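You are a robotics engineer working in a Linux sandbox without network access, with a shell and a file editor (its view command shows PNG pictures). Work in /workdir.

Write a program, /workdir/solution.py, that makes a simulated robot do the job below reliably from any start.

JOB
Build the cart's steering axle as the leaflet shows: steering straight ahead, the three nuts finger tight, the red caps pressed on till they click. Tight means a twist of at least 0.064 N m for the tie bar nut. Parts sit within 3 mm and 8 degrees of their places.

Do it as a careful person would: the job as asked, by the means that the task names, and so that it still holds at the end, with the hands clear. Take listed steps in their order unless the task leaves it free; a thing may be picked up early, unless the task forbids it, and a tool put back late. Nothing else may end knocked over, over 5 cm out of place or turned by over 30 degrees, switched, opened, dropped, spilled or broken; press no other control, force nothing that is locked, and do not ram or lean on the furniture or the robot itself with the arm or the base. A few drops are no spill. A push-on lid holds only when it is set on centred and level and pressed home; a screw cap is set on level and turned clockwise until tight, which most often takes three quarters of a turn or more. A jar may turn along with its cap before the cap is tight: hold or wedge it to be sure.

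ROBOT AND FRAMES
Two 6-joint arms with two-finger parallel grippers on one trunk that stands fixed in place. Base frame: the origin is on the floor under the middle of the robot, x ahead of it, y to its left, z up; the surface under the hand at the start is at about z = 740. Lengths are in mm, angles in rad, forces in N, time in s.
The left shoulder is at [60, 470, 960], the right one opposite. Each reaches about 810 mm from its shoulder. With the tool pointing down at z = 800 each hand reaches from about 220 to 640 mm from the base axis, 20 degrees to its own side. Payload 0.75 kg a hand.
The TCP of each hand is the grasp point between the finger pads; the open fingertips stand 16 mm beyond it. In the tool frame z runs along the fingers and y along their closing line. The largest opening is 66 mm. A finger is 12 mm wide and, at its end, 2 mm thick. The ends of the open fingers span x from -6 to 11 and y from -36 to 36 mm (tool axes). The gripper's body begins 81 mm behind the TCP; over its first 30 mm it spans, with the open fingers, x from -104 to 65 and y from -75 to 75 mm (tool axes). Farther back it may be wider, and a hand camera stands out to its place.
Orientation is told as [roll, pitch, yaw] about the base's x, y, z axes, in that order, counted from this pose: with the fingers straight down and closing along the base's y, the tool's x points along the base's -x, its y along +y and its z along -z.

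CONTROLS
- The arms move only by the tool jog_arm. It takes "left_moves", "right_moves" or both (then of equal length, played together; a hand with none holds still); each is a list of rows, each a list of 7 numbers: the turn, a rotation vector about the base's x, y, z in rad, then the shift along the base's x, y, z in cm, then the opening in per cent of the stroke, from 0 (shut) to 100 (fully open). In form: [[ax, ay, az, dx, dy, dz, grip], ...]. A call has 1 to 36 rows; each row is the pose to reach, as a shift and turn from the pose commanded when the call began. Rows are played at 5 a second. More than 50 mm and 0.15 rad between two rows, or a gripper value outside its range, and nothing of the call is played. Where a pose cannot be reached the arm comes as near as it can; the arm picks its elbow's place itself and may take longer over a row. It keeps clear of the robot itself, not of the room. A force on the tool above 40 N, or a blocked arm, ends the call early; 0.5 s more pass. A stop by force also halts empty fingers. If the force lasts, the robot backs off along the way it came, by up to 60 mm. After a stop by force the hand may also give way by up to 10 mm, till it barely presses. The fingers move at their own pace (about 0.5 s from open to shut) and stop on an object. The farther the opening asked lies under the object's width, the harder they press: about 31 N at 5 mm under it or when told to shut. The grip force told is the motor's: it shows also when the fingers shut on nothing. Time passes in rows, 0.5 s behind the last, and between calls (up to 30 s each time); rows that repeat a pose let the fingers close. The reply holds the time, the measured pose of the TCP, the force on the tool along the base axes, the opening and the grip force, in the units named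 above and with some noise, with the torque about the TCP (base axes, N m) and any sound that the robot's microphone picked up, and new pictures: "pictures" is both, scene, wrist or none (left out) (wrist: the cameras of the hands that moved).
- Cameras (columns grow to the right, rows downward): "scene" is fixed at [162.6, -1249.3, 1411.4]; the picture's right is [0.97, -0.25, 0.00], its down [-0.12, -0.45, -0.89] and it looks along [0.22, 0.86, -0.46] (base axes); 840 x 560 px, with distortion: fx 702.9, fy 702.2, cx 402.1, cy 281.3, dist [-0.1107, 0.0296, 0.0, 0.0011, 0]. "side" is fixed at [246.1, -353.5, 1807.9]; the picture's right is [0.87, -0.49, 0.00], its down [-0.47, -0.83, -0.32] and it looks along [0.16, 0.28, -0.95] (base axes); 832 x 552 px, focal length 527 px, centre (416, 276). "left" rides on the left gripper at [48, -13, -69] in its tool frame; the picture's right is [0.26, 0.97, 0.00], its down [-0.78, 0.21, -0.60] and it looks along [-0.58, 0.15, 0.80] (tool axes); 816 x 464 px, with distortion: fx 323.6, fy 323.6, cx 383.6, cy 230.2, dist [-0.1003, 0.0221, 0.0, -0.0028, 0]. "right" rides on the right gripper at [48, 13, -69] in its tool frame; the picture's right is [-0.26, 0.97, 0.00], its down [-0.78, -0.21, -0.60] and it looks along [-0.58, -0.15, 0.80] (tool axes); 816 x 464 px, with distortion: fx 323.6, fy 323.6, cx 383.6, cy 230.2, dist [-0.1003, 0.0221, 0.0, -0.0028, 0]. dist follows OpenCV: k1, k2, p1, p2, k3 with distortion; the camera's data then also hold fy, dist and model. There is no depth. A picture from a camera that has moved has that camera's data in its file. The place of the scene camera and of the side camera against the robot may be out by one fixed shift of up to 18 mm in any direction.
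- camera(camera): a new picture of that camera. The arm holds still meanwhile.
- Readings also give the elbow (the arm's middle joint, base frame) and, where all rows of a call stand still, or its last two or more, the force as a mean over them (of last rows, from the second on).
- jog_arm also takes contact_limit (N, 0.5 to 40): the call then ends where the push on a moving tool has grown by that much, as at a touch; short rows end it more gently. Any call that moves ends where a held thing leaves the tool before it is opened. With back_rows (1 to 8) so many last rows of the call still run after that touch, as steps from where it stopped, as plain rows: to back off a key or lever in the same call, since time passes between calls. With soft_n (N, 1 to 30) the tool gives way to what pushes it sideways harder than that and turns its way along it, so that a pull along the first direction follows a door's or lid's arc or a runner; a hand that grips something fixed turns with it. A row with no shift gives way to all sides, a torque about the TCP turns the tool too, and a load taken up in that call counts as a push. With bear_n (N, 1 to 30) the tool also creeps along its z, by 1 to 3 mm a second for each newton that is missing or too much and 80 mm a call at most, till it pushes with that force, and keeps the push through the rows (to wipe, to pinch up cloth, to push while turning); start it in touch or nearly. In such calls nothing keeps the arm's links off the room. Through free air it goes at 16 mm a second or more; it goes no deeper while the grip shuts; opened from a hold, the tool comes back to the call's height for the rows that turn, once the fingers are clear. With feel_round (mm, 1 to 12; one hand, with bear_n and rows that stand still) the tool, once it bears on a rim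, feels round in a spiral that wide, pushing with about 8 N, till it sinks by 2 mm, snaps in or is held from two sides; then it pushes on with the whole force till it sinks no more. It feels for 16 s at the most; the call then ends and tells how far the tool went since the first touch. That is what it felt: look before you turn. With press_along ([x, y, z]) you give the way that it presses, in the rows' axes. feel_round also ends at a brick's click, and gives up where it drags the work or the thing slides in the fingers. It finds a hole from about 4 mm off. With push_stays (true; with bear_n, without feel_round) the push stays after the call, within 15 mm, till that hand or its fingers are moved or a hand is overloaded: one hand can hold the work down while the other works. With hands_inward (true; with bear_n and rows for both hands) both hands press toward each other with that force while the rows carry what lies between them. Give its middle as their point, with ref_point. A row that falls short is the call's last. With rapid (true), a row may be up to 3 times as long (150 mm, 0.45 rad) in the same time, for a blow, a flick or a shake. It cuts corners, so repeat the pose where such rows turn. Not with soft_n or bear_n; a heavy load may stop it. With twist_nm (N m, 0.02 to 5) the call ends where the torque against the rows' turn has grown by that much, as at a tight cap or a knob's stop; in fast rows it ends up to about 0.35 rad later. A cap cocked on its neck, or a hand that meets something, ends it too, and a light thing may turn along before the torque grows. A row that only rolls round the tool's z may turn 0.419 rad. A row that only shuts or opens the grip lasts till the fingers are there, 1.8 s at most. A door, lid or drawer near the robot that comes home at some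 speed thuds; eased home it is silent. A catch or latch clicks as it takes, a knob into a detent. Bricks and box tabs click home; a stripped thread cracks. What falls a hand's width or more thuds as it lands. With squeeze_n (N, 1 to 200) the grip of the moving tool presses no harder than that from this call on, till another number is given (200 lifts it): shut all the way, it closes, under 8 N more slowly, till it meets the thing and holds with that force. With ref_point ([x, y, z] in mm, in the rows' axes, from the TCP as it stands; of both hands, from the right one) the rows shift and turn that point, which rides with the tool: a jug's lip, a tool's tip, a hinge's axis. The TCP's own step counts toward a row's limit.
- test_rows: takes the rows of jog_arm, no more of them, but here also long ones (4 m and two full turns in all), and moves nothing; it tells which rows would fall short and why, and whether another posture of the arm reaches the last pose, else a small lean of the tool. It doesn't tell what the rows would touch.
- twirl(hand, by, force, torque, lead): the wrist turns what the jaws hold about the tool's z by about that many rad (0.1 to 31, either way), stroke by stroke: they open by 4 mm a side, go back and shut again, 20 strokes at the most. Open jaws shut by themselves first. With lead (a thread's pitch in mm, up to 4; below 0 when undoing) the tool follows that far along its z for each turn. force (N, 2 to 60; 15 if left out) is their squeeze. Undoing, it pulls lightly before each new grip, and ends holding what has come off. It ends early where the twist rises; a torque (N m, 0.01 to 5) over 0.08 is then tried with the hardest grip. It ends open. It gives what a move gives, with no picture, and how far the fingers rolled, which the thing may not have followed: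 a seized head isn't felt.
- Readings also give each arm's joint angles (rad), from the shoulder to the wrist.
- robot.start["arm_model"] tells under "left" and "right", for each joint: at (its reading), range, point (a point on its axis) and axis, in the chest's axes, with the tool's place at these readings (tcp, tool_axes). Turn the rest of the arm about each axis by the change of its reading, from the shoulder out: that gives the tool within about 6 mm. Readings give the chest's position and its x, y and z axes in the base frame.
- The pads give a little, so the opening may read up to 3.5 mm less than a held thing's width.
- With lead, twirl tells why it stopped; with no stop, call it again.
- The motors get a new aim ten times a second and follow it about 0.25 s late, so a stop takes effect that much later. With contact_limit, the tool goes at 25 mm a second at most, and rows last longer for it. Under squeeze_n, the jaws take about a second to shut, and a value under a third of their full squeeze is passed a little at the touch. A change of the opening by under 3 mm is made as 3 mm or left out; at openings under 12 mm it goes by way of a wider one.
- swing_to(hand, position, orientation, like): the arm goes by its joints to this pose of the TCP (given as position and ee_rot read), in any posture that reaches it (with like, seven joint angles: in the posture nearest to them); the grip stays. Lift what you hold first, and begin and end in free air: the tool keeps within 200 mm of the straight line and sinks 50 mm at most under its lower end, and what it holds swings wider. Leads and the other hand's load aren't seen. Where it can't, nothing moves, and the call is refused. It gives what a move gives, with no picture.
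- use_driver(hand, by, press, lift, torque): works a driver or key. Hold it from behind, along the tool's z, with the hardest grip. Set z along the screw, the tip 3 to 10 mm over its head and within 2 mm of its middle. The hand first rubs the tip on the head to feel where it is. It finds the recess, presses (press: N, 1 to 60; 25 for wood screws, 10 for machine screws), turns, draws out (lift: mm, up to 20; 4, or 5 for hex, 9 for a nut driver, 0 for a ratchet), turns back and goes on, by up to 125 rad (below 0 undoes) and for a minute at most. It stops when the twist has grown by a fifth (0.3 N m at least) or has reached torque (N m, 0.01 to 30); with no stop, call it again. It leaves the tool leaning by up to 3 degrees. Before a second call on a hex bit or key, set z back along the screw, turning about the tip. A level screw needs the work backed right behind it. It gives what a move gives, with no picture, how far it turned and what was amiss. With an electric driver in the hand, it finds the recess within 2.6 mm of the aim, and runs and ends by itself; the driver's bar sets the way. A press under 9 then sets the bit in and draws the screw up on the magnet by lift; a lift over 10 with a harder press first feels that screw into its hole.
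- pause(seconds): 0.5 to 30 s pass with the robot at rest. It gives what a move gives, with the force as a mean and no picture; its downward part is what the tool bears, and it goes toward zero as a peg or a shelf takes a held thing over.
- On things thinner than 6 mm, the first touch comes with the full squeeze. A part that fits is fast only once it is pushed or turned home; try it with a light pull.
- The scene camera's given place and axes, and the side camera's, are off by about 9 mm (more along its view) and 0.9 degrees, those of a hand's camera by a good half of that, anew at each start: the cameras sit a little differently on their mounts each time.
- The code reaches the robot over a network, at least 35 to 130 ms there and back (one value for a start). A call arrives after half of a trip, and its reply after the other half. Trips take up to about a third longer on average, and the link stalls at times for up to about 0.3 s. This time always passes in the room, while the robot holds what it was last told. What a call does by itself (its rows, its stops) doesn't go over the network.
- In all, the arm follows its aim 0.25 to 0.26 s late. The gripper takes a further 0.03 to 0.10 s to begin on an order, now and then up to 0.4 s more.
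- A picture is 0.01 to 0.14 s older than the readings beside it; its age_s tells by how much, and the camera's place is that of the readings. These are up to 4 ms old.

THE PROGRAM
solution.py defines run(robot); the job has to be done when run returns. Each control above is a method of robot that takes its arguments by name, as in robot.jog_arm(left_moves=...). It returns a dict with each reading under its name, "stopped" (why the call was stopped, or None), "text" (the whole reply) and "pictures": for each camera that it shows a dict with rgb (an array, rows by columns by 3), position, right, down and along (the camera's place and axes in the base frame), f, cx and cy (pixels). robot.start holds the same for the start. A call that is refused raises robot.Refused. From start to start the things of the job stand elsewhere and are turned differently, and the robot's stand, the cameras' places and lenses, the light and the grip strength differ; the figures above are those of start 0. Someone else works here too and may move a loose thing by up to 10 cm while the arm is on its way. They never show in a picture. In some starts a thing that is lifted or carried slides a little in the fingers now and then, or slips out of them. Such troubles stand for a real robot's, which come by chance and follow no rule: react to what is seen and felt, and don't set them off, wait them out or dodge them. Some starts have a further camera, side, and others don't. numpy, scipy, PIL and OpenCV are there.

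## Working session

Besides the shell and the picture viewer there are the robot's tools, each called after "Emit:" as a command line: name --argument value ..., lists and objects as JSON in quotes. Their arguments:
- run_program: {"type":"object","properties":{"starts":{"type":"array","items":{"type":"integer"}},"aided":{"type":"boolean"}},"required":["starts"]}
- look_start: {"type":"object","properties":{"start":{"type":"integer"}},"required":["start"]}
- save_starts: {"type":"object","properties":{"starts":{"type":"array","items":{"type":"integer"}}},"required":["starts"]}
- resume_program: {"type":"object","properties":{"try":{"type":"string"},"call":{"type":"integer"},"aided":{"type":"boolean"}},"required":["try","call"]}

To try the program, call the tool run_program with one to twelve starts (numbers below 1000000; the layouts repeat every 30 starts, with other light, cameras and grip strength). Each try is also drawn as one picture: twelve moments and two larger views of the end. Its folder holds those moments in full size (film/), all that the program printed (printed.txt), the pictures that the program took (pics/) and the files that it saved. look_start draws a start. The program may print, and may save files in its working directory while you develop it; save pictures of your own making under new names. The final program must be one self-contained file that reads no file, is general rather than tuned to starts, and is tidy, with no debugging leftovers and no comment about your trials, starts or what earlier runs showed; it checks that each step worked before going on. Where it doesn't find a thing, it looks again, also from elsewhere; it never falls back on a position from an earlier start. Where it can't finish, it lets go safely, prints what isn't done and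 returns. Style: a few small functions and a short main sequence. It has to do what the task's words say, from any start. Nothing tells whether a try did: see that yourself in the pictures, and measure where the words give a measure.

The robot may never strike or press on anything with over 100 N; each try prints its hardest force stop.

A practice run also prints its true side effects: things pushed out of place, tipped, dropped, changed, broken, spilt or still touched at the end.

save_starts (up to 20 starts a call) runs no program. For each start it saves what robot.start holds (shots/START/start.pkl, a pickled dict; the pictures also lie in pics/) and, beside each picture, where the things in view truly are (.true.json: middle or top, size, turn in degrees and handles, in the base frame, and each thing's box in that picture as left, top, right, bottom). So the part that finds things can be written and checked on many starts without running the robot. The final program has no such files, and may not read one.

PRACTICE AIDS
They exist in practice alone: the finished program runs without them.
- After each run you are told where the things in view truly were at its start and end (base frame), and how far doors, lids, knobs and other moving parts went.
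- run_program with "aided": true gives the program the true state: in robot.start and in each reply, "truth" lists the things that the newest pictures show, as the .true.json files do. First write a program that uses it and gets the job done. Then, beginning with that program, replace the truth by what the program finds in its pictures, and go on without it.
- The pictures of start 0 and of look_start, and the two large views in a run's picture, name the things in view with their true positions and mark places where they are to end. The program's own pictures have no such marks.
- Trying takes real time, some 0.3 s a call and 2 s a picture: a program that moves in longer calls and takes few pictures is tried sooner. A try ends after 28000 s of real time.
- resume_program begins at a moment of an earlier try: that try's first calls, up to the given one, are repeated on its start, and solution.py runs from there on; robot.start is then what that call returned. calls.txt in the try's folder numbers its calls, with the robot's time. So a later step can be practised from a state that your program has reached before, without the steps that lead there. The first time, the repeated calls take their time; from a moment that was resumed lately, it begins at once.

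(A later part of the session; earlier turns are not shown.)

View /workdir/v/a.png

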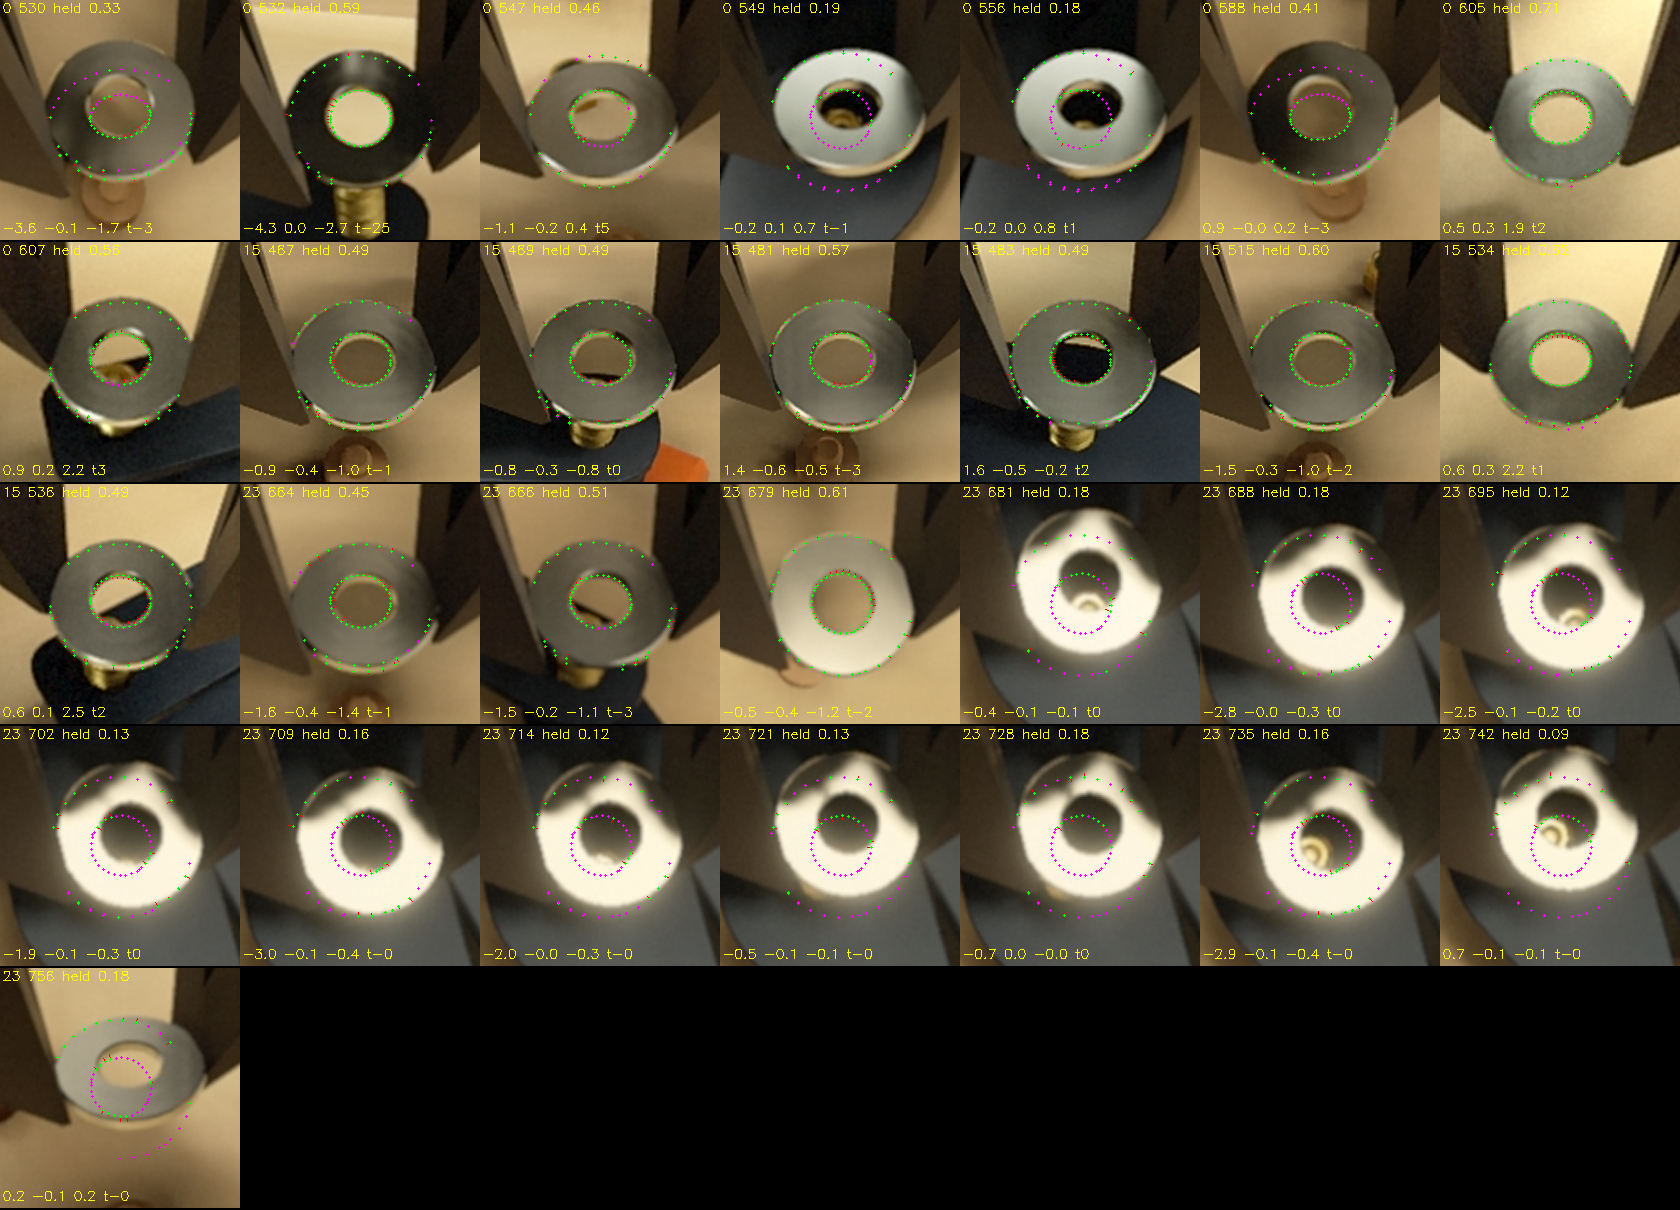

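```bash
cd /workdir; wc -l src/*; ls runs | tail -20
```

```text
  169 src/a_geometry.py
  174 src/b_models.py
  140 src/c_view.py
  210 src/d_arm.py
   49 src/e_calibration.py
  386 src/f_finding.py
   89 src/g_moving.py
  183 src/h_planning.py
  312 src/i_actions.py
  173 src/j_fastening.py
  112 src/k_main.py
 1997 total
013_start0
014_start0
015_start0
016_start0
017_start0
018_start0
019_start0
020_start0
021_start0
022_start0
023_start0
024_start0
024_start11
024_start13
024_start15
024_start23
024_start24
024_start4
024_start7
025_start0
```

```bash
cd /workdir; cat src/a_geometry.py src/b_models.py src/c_view.py
```

```text
"""Builds the cart's steering axle as its leaflet shows, with two arms and their hand cameras.

All places are in the jig's frame: the origin lies on the board under the middle kingpin, x points
away from the robot, y to its left and z up. Lengths are in mm and angles in rad.
"""
import contextlib
import functools
import itertools

import cv2
import numpy as np
from scipy import ndimage
from scipy.spatial import ConvexHull
from scipy.spatial.transform import Rotation

X, Y, Z = np.eye(3)
DOWN = np.diag([-1.0, 1.0, -1.0])
norm = np.linalg.norm


# ---------------------------------------------------------------- poses and solids

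def unit(v):
    return v / np.maximum(norm(v, axis=-1, keepdims=True), 1e-12)


def turn(vector):
    vector = np.asarray(vector, float)
    return cv2.Rodrigues(vector)[0] if vector.ndim == 1 else Rotation.from_rotvec(vector).as_matrix()


def turn_of(rotation):
    return Rotation.from_matrix(rotation[:3, :3]).as_rotvec()


def pose(place=(0, 0, 0), rotation=np.eye(3)):
    T = np.zeros(np.broadcast_shapes(np.shape(place)[:-1], rotation.shape[:-2]) + (4, 4))
    T[..., :3, :3], T[..., :3, 3], T[..., 3, 3] = rotation, place, 1
    return T


def nudge(six):
    """The pose made of a shift and a rotation vector."""
    return pose(six[:3], turn(six[3:]))


def inverse(T):
    return pose(-T[:3, :3].T @ T[:3, 3], T[:3, :3].T)


def carry(T, points):
    return np.asarray(points, float) @ np.swapaxes(T[..., :3, :3], -1, -2) + (T[:3, 3] if T.ndim == 2 else T[..., None, :3, 3])


def shifted(T, by):
    return pose(T[..., :3, 3] + by, T[..., :3, :3])


def wrap(angle):
    return (angle + np.pi) % (2 * np.pi) - np.pi


def yaw_of(T):
    return np.arctan2(T[1, 0] - T[0, 1], T[0, 0] + T[1, 1])


def angle_between(a, b):
    return np.arccos(np.clip(unit(a) @ unit(b), -1, 1))


def righting(axis):
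    """The smallest rotation that takes this axis to the vertical."""
    return turn(unit(np.cross(axis, Z) + 1e-9 * X) * angle_between(axis, Z))


class Solid:
    """A convex solid of one colour, with sample points along its edges."""

    def __init__(self, colour, corners, step=2.5):
        hull = ConvexHull(corners)
        self.colour, self.corners = colour, hull.points[hull.vertices]
        self.planes = np.unique(hull.equations.round(5), axis=0)
        self.middle = (self.corners.min(0) + self.corners.max(0)) / 2
        self.radius = norm(self.corners - self.middle, axis=1).max()
        rows = []
        for face, corner in itertools.product(range(len(hull.simplices)), range(3)):
            other = hull.neighbors[face, corner]
            first, second = hull.equations[face, :3], hull.equations[other, :3]
            if other > face and first @ second < 0.9999:
                a, b = hull.points[np.delete(hull.simplices[face], corner)]
                count = max(1, round(norm(b - a) / step))
                rows += [[a + (b - a) * (i + 0.5) / count, unit(b - a), first, second] for i in range(count)]
        self.samples = np.array(rows).transpose(1, 0, 2)

    def surface(self, cell):
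        """Patches of the faces, about a cell wide: their middles, and their normals times their areas."""
        hull, random = ConvexHull(self.corners), np.random.default_rng(0)
        a, b, c = hull.points[hull.simplices].transpose(1, 0, 2)
        areas = norm(np.cross(b - a, c - a), axis=1) / 2
        faces = random.choice(len(areas), 20000, p=areas / areas.sum())
        points = (hull.points[hull.simplices[faces]] * random.dirichlet(np.ones(3), len(faces))[..., None]).sum(1)
        normals = hull.equations[faces, :3]
        keys = np.c_[np.floor((points - self.middle) / cell), (1.3 * normals).round()]
        groups = np.unique(keys, axis=0, return_inverse=True)[1].ravel()
        sums = np.array([np.bincount(groups, column) for column in np.c_[points, normals, np.ones(len(faces))].T]).T
        sums = sums[sums[:, 6] > 0.15 * np.median(sums[:, 6])]
        return sums[:, :3] / sums[:, 6:], sums[:, 3:6] * areas.sum() / len(faces)

    def outline(self, eye):
        """Points and tangents of the silhouette as seen from the eye."""
        points, tangents, first, second = self.samples
        a, b = ((eye - points) * first).sum(1), ((eye - points) * second).sum(1)
        edge = a * b < 0
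        sign = np.sign((np.cross(points - eye, tangents) * (first + second)).sum(1))
        return points[edge], (tangents * sign[:, None])[edge]

    def depth(self, eye, rays):
        """How far each ray goes till it meets the solid."""
        far = np.full(len(rays), np.inf)
        to = self.middle - eye
        along = rays @ to
        near = np.flatnonzero((to @ to - along ** 2 < self.radius ** 2) & (along > -self.radius))
        if len(near):
            slope = rays[near] @ self.planes[:, :3].T + 1e-12
            t = -(self.planes[:, :3] @ eye + self.planes[:, 3]) / slope
            enter, leave = np.where(slope < 0, t, 0).max(1), np.where(slope > 0, t, np.inf).min(1)
            far[near] = np.where(enter < leave, enter, np.inf)
        return far


def thinned(points, cell):
    return points[np.unique((points / cell).round(), axis=0, return_index=True)[1]]


def circle(x, y, radius, sides=32):
    angles = np.arange(sides) * 2 * np.pi / sides
    return np.c_[x + radius * np.cos(angles), y + radius * np.sin(angles)]


def rounded(x0, x1, y0, y1, radius):
    return np.vstack([circle(x, y, radius, 16) for x in (x0 + radius, x1 - radius) for y in (y0 + radius, y1 - radius)])


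def plate(colour, z0, z1, *outlines, step=2.5):
    points = np.vstack(outlines)
    return Solid(colour, np.vstack([np.c_[points, np.full(len(points), z)] for z in (z0, z1)]), step)


def box(colour, x0, x1, y0, y1, z0, z1, step=2.5):
    return plate(colour, z0, z1, list(itertools.product((x0, x1), (y0, y1))), step=step)


def lathe(colour, profile, x=0, y=0, place=np.eye(4), sides=32):
    """A turned solid from its (radius, height) profile."""
    rings = [np.c_[circle(x, y, radius, sides), np.full(sides, z)] for radius, z in profile]
    return Solid(colour, carry(place, np.vstack(rings)), 1.5)


def cast(eye, rays, scene):
    """For each ray the distance to the first solid of the scene, and that solid's colour."""
    far, colour = np.full(len(rays), np.inf), np.full(len(rays), '', 'U8')
    for solids, T in scene:
        own_eye, own_rays = (eye - T[:3, 3]) @ T[:3, :3], rays @ T[:3, :3]
        for solid in solids:
            depth = solid.depth(own_eye, own_rays)
            colour[depth < far] = solid.colour
            far = np.minimum(far, depth)
    return far, colour

# ---------------------------------------------------------------- what things look like

WOODS = {'board', 'table', 'block'}
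WOOD_COLOURS = {'board': np.array([200.0, 168.0, 108.0]), 'table': np.array([165.0, 122.0, 72.0])}

# For finding edges: signals of the linear channels that fall at a thing's outline, and the backgrounds where they do.
SIGNALS = {
    'black': (lambda r, g, b: -25 * r ** 0.55, WOODS | {'stand'}),
    'board': (lambda r, g, b: 35 * g ** 0.62, {'table'}),
    'block': (lambda r, g, b: -18 * g ** 0.62, {'board'}),
    'white': (lambda r, g, b: 45 * (b + 0.02) / (r + 0.04), WOODS | {'mirror', 'rim', 'stand'}),
    'red': (lambda r, g, b: 30 * (0.8 * r - 1.3 * g), WOODS | {'black', 'mirror', 'white', 'hand'}),
    'orange': (lambda r, g, b: 30 * (0.8 * r - 1.2 * g), WOODS | {'black', 'mirror', 'hand'}),
    'blue': (lambda r, g, b: 30 * (b - 0.7 * r), WOODS | {'black', 'brass', 'mirror', 'hand'}),
    'brass': (lambda r, g, b: -60 * (b + 0.01) / (g + 0.02), WOODS | {'black', 'blue', 'white', 'hand'}),
    'any': (lambda *channels: -30 * norm(np.gradient(np.sqrt(channels), axis=2), axis=0).cumsum(1), {'black', 'hand', 'white', 'rim'}),
}
GLOSSY = ['white', 'rim', 'hole']

# For finding things: margins that are over 0 on a colour, and over 1 where it is plain.
TESTS = {
    'black': lambda r, g, b: np.min([((62 + 6 * (b - 0.8 * r)).clip(62, 120) - r) / 15, (1.6 * r + 20 - b) / 6, (b - 0.48 * r + 3) / 3], 0),
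    'white': lambda r, g, b: np.minimum((b - 0.655 * r) / (0.05 * r + 1), np.minimum(r - 62, 1.15 * r - b) / 12),
    'rim': lambda r, g, b: TESTS['white'](r, g, b),
    'red': lambda r, g, b: np.minimum((0.68 * r - 14 - g) / 6, (0.18 * r + 1 - g + b) / (0.04 * r + 1)),
    'orange': lambda r, g, b: np.minimum((0.6 * r - 6 - g) / 8, (g - b - 0.2 * r) / (0.04 * r + 1)),
    'blue': lambda r, g, b: np.minimum(b - 1.05 * r - 12, b - g - 10) / 6,
    'brass': lambda r, g, b: np.minimum((0.5 * g - 2 - b) / (0.05 * g + 1), (g - 0.56 * r) / 4),
    'wood': lambda r, g, b: np.minimum((0.655 * r - b) / (0.05 * r + 1), (r - 45) / 15),
}

WOOD_HUES = {'white': (1, 0.84, 0.56), 'rim': (1, 0.84, 0.56), 'brass': (1, 0.84, 0.51), 'red': (1, 0.8, 0.5), 'orange': (1, 0.8, 0.5)}
LOOKALIKES = {'white': GLOSSY, 'rim': GLOSSY, 'brass': [*GLOSSY, 'black', 'block', 'stand'], 'orange': ['block', 'stand']}

TABLE_TOP, BEAM_TOP, PIN_TOP = -12.0, 24.7, 74.7
BOARD_X, BOARD_Y = (-134.4, 184.0), (-419.0, 419.0)
PINS, LEVER, PLATE, STUD_TOP, HUB_TOP = (-140.0, 0.0, 140.0), 80.0, 4.0, 30.3, 32.0
PEGS, BAR_REST = [(-43.4, y, 9.0) for y in (-232, -284, -336)], (153.0, 0.0, 14.0)


def both(function):
    return [solid for side in (-1, 1) for solid in function(side)]


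def beam():
    section = rounded(-12.5, 12.5, 0, BEAM_TOP, 2)
    tube = Solid('black', [(x, y, z) for x, z in section for y in (-165, 165)])
    tabs = [plate('black', 0, 2.3, rounded(-45, 45, y - 14, y + 14, 4)) for y in (-85, 85)]
    pins = [lathe('mirror', [(6, BEAM_TOP), (6, PIN_TOP - 1.5), (4.6, PIN_TOP - 0.3)], 0, y) for y in PINS]
    return [tube] + tabs + pins + [lathe('white', [(4.8, PIN_TOP - 0.3), (4.8, PIN_TOP)], 0, y) for y in PINS]


def blocks(side):
    return [box('block', -23, 23, side * 165.5, side * 175.5, 0, 17.4),
            *both(lambda end: [box('block', end * 13, end * 23, side * 110.5, side * 165.5, 0, 17.4)]),
            box('stand', 132, 173, side * 94, side * 106, 0, 14), box('stand', 44, 65, side * 315, side * 326, 0, 11)]


def finger(side):
    """A finger in the tool's frame at no opening: its tip exactly, the rest generously."""
    def frustum(colour, *faces):
        return Solid(colour, [(x, side * y, z) for xs, ys, z in faces for x in xs for y in ys], 1.0)
    bulge = [(x, side * y, z) for x, z in circle(8, -42, 19, 12) for y in (5, 30)]
    return [frustum('black', ((-1.6, 8.4), (0, 1.7), 15.8), ((-15, 15.2), (3.6, 19), -22)),
            frustum('hand', ((-14, 16), (3, 19), -17), ((-28, 22), (7, 40), -81)), Solid('hand', bulge, 10)]


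JIG = [box('table', -190, 480, -750, 750, -40, TABLE_TOP, 200), box('board', *BOARD_X, *BOARD_Y, TABLE_TOP, 0, 10),
       *beam(), *both(blocks), lathe('block', [(12.7, 0), (12.7, 21)], -95, -125),
       *[lathe('stand', [(6.5, 0), (6.5, 9)], x, y) for x, y, _ in PEGS]]
FINGERS = {side: finger(side) for side in (-1, 1)}
FINGER_SKIN = np.vstack([thinned(solid.samples[0], cell) for solid, cell in zip(FINGERS[1], (4, 10, 12))])
FINGERTIPS = np.array([(-1.6, 0, 15.8), (8.4, 0, 15.8)])
BODY_SKIN = np.vstack([np.mgrid[x:65:6j, -75:75:7j, z:z + 1].reshape(3, -1).T for x, z in ((-35, -81), (-104, -100), (-104, -150))])


class Kind:
    """A kind of part. Its frame lies as it is fitted, with the origin at the lower mouth of its bore.

    A grip is the point between the pads, the closing direction, the width and a cost.
    A round part looks the same after one of its so many turns, and an even one also upside down.
    A handle is a set of grips by which the part is moved without being lifted.
    """

    def __init__(self, name, colour, solids, grips, turns=1, even=False, rests=(0,), marks=None, handle=None):
        self.name, self.colour, self.solids, self.turns, self.even = name, colour, solids, turns, even
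        self.grips, self.handle = grips, handle and Kind(name, colour, solids, handle, marks=[None])
        self.rests = [[tilt] for tilt in rests]
        self.slants = [0.4, 0.8, 1.2, 1.9, 2.3, 2.7] if turns > 1 else [0.1, 0.2, 0.35, 0.55]
        corners = np.vstack([solid.corners for solid in solids])
        self.middle, self.height = (corners.min(0) + corners.max(0)) / 2, corners[:, 2].max()
        self.radius = norm(corners - self.middle, axis=1).max()
        self.skin = thinned(np.vstack([solid.samples[0] for solid in solids]), 3.5 if self.radius < 100 else 6)
        self.marks = marks or [self.open_surface(solid) for solid in solids if solid.colour in TESTS]

    def open_surface(self, solid):
        """The patches of one of its solids that no other hides."""
        points, areas = solid.surface(np.clip(self.radius / 4.5 if self.radius < 120 else 8, 2, 0.6 * solid.radius))
        hidden = [(points @ other.planes[:, :3].T + other.planes[:, 3] < 0.02).all(1) for other in self.solids if other is not solid and other.colour != 'hole']
        keep = ~np.any(hidden + [np.zeros(len(points), bool)], 0)
        return solid.colour, (points - 0.9 * unit(areas))[keep], areas[keep] * (3 if solid.colour == 'brass' else 1)


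def faced_ring(radius, height):
    """A ring of which only the faces have a colour of their own."""
    return [lathe('rim', [(radius - 0.05, 0.1), (radius - 0.05, height - 0.1)]),
            *[lathe('white', [(radius, z), (radius, z + 0.1)]) for z in (0, height - 0.1)]]


def hub_and_stud():
    return [lathe('black', [(10.7, 0), (10.7, HUB_TOP)]),
            lathe('brass', [(4, PLATE), (4, STUD_TOP - 1.4), (2.6, STUD_TOP)], LEVER)]


def plate_grips(x, width):
    return [((x, 0, 1.5), side * Y, width, 100 / abs(x) - 1.4) for side in (-1, 1)]


def edge_grips(y, width):
    """Grips across the tie bar, which holds even if the closing line slants."""
    return [((0, y, 0.5), turn(Y * slant)[:, 0] * side, width, 4 * abs(slant)) for slant in np.arange(-6, 7) * 0.07 for side in (-1, 1)]


def across(width, *heights):
    return [(Z * height, Y, width, 0.3 * rank) for rank, height in enumerate(heights)]


def hub_grips(weight):
    """Grips on a hub, the better the more they close along the line to where its weight lies."""
    return [(Z * height, (*closing, 0), 21.6, cost + abs(closing @ (weight[1], -weight[0])) / 10)
            for closing in circle(0, 0, 1, 24) for height, cost in ((17, 0), (25, 0.7))]


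def knuckle(name, side):
    outward = pose(Z * 17, turn(-X * side * np.pi / 2))
    solids = [plate('black', 0, PLATE, circle(0, 0, 11), circle(LEVER, 0, 11)), *hub_and_stud(),
              lathe('black', [(9, 5), (9, 16.6)], place=outward), lathe('white', [(5.9, 16.6), (5.9, 66)], place=outward)]
    return Kind(name, 'black', solids, hub_grips((18, 14 * side)), handle=plate_grips(64, 22) + plate_grips(52, 22))


def yoke():
    waist = [(x, side * y) for x, y in ((-40, 16), (-12, 23), (20, 23)) for side in (-1, 1)]
    solids = [plate('black', 0, PLATE, outline) for outline in (rounded(-94, -10, -16, 16, 12.5), [*waist, *rounded(50, 92, -15.3, 15.3, 12)])]
    return Kind('yoke', 'black', solids + hub_and_stud(), hub_grips((4, 0)), handle=plate_grips(-70, 32) + plate_grips(-50, 32))


def tie_bar():
    outlines = [rounded(-10.6, 10.6, -20, 151.2, 4), [*circle(0, -141, 10.6), (-10.6, 20), (10.6, 20)],
                [(side * x, end * y) for x, y in ((17.8, 2), (17, 6.5), (10.6, 30)) for side in (-1, 1) for end in (-1, 1)]]
    grips, ends = edge_grips(0, 34.5) + [(0 * Z, side * X, 34.5, 1) for side in (-1, 1)], edge_grips(-128, 21) + edge_grips(128, 21)
    return Kind('tie bar', 'black', [plate('black', 0, PLATE, outline) for outline in outlines], grips, handle=ends)


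def leaflet():
    slope = pose(Z * TABLE_TOP, turn(-Y * 1.08))
    paper = [(x, y, 0) for x in (4, 30, 70) for y in (-200, 200)] + [(4, y, 0) for y in range(-180, 181, 30)]
    around = [(-7, y, TABLE_TOP) for y in range(-200, 201, 40)] + [(x, y, TABLE_TOP) for x in (0, 8) for y in (-212, 212)]
    marks = [('white', carry(slope, paper), np.tile(slope[:3, 2], (len(paper), 1))), ('wood', np.array(around), np.tile(Z, (len(around), 1)))]
    sheet = carry(slope, box('paper', 0, 290, -206, 206, -3, 0, 100).corners)
    return Kind('leaflet', 'white', [Solid('paper', np.vstack([sheet, sheet * (1, 1, 0) + (20, 0, TABLE_TOP)]), 50)], [], marks=marks)


COLLAR = Kind('thrust collar', 'white', faced_ring(12.3, 8), across(24.6, 5, 7), 24, True, (0, np.pi / 2))
WASHER = Kind('washer', 'white', faced_ring(10.3, 2) + [lathe('hole', [(4.4, z), (4.4, z + 0.1)]) for z in (-0.02, 1.92)], across(20, 1, 0), 24, True)
SPACER = Kind('spacer', 'blue', [lathe('blue', [(7.8, 0), (7.8, 10)])], across(15.6, 5.5, 7.5), 24, True, (0, np.pi / 2))
CAP = Kind('red cap', 'red', [lathe('red', [(11, 0), (11, 11.5), (9, 14)])], across(22, 7, 9), 24, rests=(0, np.pi / 2, np.pi))
NUT = Kind('nut', 'brass', [lathe('brass', [(7.4, 0), (7.4, 5.5)], sides=6), lathe('brass', [(6.2, 5), (6.2, 7.5), (5.5, 8)])],
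           [((-2.6, 0, 4.3), Y, 13, 0), ((0, 2.6, 4), X, 14.6, 3)], 6, rests=(0, np.pi / 2, np.pi))
DRAWBAR_PIN = Kind('drawbar pin', 'orange', [lathe('mirror', [(4, 0), (4, 30)]), lathe('orange', [(10, 30), (10, 42), (8.5, 44)])],
                   across(20, 36), 24, rests=(0, 1.37, np.pi))
BEAM = Kind('beam', 'black', JIG[1:], [], marks=[None])
YOKE, TIE_BAR, LEAFLET = yoke(), tie_bar(), leaflet()
RIGHT_KNUCKLE, LEFT_KNUCKLE = knuckle('right knuckle', -1), knuckle('left knuckle', 1)
LINKS = (RIGHT_KNUCKLE, YOKE, LEFT_KNUCKLE)

# ---------------------------------------------------------------- pictures

class View:
    """A hand camera's picture, with the camera's pose and the fingers that stand in it."""

    def __init__(self, picture, q, opening, mount):
        self.rgb, self.q, self.opening, self.mount = picture['rgb'], q, opening, mount
        self.camera, self.tool, self.fingers, self.gain = None, None, [], None
        self.focal = np.array([picture['f'], picture.get('fy', picture['f'])])
        self.centre = np.array([picture['cx'], picture['cy']]) - 0.5
        self.dist = np.array(picture.get('dist', np.zeros(5)), float)
        self.smooth = cv2.GaussianBlur(self.rgb, (0, 0), 0.9)

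    @property
    def eye(self):
        return self.camera[:3, 3]

    def flat(self, points, camera=None):
        """Undistorted picture coordinates of points."""
        seen = carry(inverse(self.camera if camera is None else camera), points)
        return seen[..., :2] / np.maximum(seen[..., 2:], 1.0)

    def distort(self, flat):
        k1, k2, p1, p2, k3 = self.dist
        x, y = flat[..., 0], flat[..., 1]
        r = np.minimum(x * x + y * y, 3.5)
        gain = 1 + r * (k1 + r * (k2 + r * k3))
        bent = np.stack([x * gain + 2 * p1 * x * y + p2 * (r + 2 * x * x),
                         y * gain + 2 * p2 * x * y + p1 * (r + 2 * y * y)], -1)
        return bent * self.focal + self.centre

    def pixels(self, points):
        return self.distort(self.flat(points))

    def inside(self, pixels, margin=2):
        return ((pixels >= margin) & (pixels <= np.array(self.rgb.shape[1::-1]) - 1 - margin)).all(-1)

    def aims_near(self, place):
        return angle_between(place - self.eye, self.tool[:3, :3] @ (-0.25, 0, 0.96)) < 0.45

    def rays(self, flat):
        return unit(np.c_[flat, np.ones(len(flat))] @ self.camera[:3, :3].T)

    def linear(self):
        return (8000 * cv2.GaussianBlur((self.rgb * self.balance() / 200) ** 1.6, (0, 0), 0.7)).clip(0, 65535).astype('u2')

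    def signal(self, colour, pixels):
        """At a grid of pixels, a value that falls at the outline of things of this colour."""
        return SIGNALS[colour][0](*self.sample(self.linear, pixels).transpose(2, 0, 1) / 8000)

    def colours(self, pixels):
        """The balanced red, green and blue at a grid of pixels."""
        return (self.sample(self.smooth, pixels) * self.balance()).transpose(2, 0, 1)

    def balance(self):
        """The gains that give the wood its usual colour."""
        if self.gain is None:
            flat = np.mgrid[-1.2:1.3:0.06, -0.7:0.7:0.05].reshape(2, -1).T
            flat = flat[self.inside(self.distort(flat))]
            met = cast(self.eye, self.rays(flat), [(JIG[:2], np.eye(4))] + self.fingers)[1]
            wood = 'board' if (met == 'board').sum() > 60 else 'table'
            u, v = self.distort(flat[met == wood]).astype(int).T
            colours = self.rgb[v, u].astype('f4')
            lit = colours[colours[:, 1] >= np.median(colours[:, 1])] if len(colours) > 30 else [WOOD_COLOURS[wood]]
            self.gain = (WOOD_COLOURS[wood] / np.maximum(np.median(lit, 0), 20)).astype('f4')
        return self.gain

    def edges(self, solids, T, scene, reach):
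        """Looks for a body's silhouette within so many pixels of where it is expected.

        Gives the visible silhouette points in the body's frame, their normals and the edges' places
        in undistorted coordinates, and whether an edge was found.
        """
        eye = carry(inverse(T), self.eye)
        outlines = [solid.outline(eye) for solid in solids]
        own, tangents = (np.vstack([outline[i] for outline in outlines]) for i in (0, 1))
        colours = np.repeat([solid.colour for solid in solids], [len(outline[0]) for outline in outlines])
        points, pixel = carry(T, own), 1 / self.focal[0]
        flat = self.flat(points)
        along = unit(self.flat(carry(T, own + 0.1 * tangents)) - flat)
        normals = np.c_[-along[:, 1], along[:, 0]]
        keep = self.inside(self.distort(flat), 4) & np.isin(colours, [*SIGNALS, *GLOSSY]) & (norm(flat, axis=1) < 1.8)
        own, points, flat, along, normals, colours = (a[keep] for a in (own, points, flat, along, normals, colours))
        probes = np.vstack([flat + normals * pixel * d for d in (-0.3, 1.0, 3.0)])
        far, met = (a.reshape(3, -1) for a in cast(self.eye, self.rays(probes), scene + self.fingers))
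        distance = norm(points - self.eye, axis=1)
        keep = (far[0] > distance - np.where(np.isin(colours, GLOSSY), 1.7, 4)) & (met[0] == colours) & (far[1:] > distance - 12).all(0)
        colours = np.array([signal_for(colour, set(behind)) for colour, *behind in zip(colours, *met[1:])], 'U8')
        keep &= colours != ''
        own, flat, along, normals, colours = (a[keep] for a in (own, flat, along, normals, colours))
        steps = np.arange(-reach - 1.5, reach + 1.6, 0.5)
        offset, found = np.zeros(len(own)), np.zeros(len(own), bool)
        for colour in set(colours):
            rows = np.flatnonzero(colours == colour)
            line = flat[rows, None] + normals[rows, None] * steps[:, None] * pixel
            profile = np.mean([self.signal(colour, self.distort(line + along[rows, None] * d * pixel)) for d in (-1, 0, 1)], 0)
            offset[rows], found[rows] = steepest_fall(profile, steps, reach)
        return own, normals, flat + normals * offset[:, None] * pixel, found

    @staticmethod
    def sample(image, pixels):
        u, v = pixels.astype('f4').transpose(2, 0, 1)
        return cv2.remap(image, u, v, cv2.INTER_LINEAR, borderMode=cv2.BORDER_REPLICATE)

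    def misses(self, edges, T, camera=None):
        """How many pixels the found edges lie from the body's outline at this pose."""
        own, normals, places, found = edges
        return ((self.flat(carry(T, own), camera) - places) * normals).sum(1)[found] * self.focal[0]


def signal_for(colour, backgrounds):
    """The name of the signal that shows the outline of a colour against these backgrounds, if there is one."""
    return next((name for name in [colour] + ['any'] * (colour in GLOSSY) if name in SIGNALS and backgrounds <= SIGNALS[name][1]), '')


def steepest_fall(profiles, steps, reach):
    """Where each profile falls most steeply, with a liking for the middle, and whether that is an edge."""
    fall, at = profiles[:, :-4] - profiles[:, 4:], steps[2:-2]
    rows = np.arange(len(fall))
    peaks = (fall[:, 1:-1] >= fall[:, :-2]) & (fall[:, 1:-1] > fall[:, 2:])
    best = 1 + (fall[:, 1:-1] * peaks / (1 + (at[1:-1] / reach) ** 2)).argmax(1)
    a, b, c = (fall[rows, best + i] for i in (-1, 0, 1))
    fine = np.clip(0.5 * (a - c) / np.minimum(a - 2 * b + c, -1e-6), -1, 1)
    return at[best] + 0.5 * fine, peaks[rows, best - 1] & (b > 1)


def solve(misses, start, mean, spread, scale, rounds=3):
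    """Robust least squares on pixel misses, with a Gaussian prior. Gives the values and their covariance."""
    values, steps = np.array(start, float), np.diag(np.minimum(spread, 1.0) * 0.01)
    base = misses(values)
    slope = np.array([(misses(values + step) - base) / step.sum() for step in steps]).reshape(len(values), -1).T
    for _ in range(rounds):
        miss = base + slope @ (values - start)
        weight = 1 / (1 + (miss / scale) ** 2) ** 2 / max(scale, 1.0) ** 2 / 2
        covariance = np.linalg.inv(slope.T @ (slope * weight[:, None]) + np.diag(spread ** -2.0))
        values = values - covariance @ (slope.T @ (weight * miss) + (values - mean) / spread ** 2)
    return values, covariance
```

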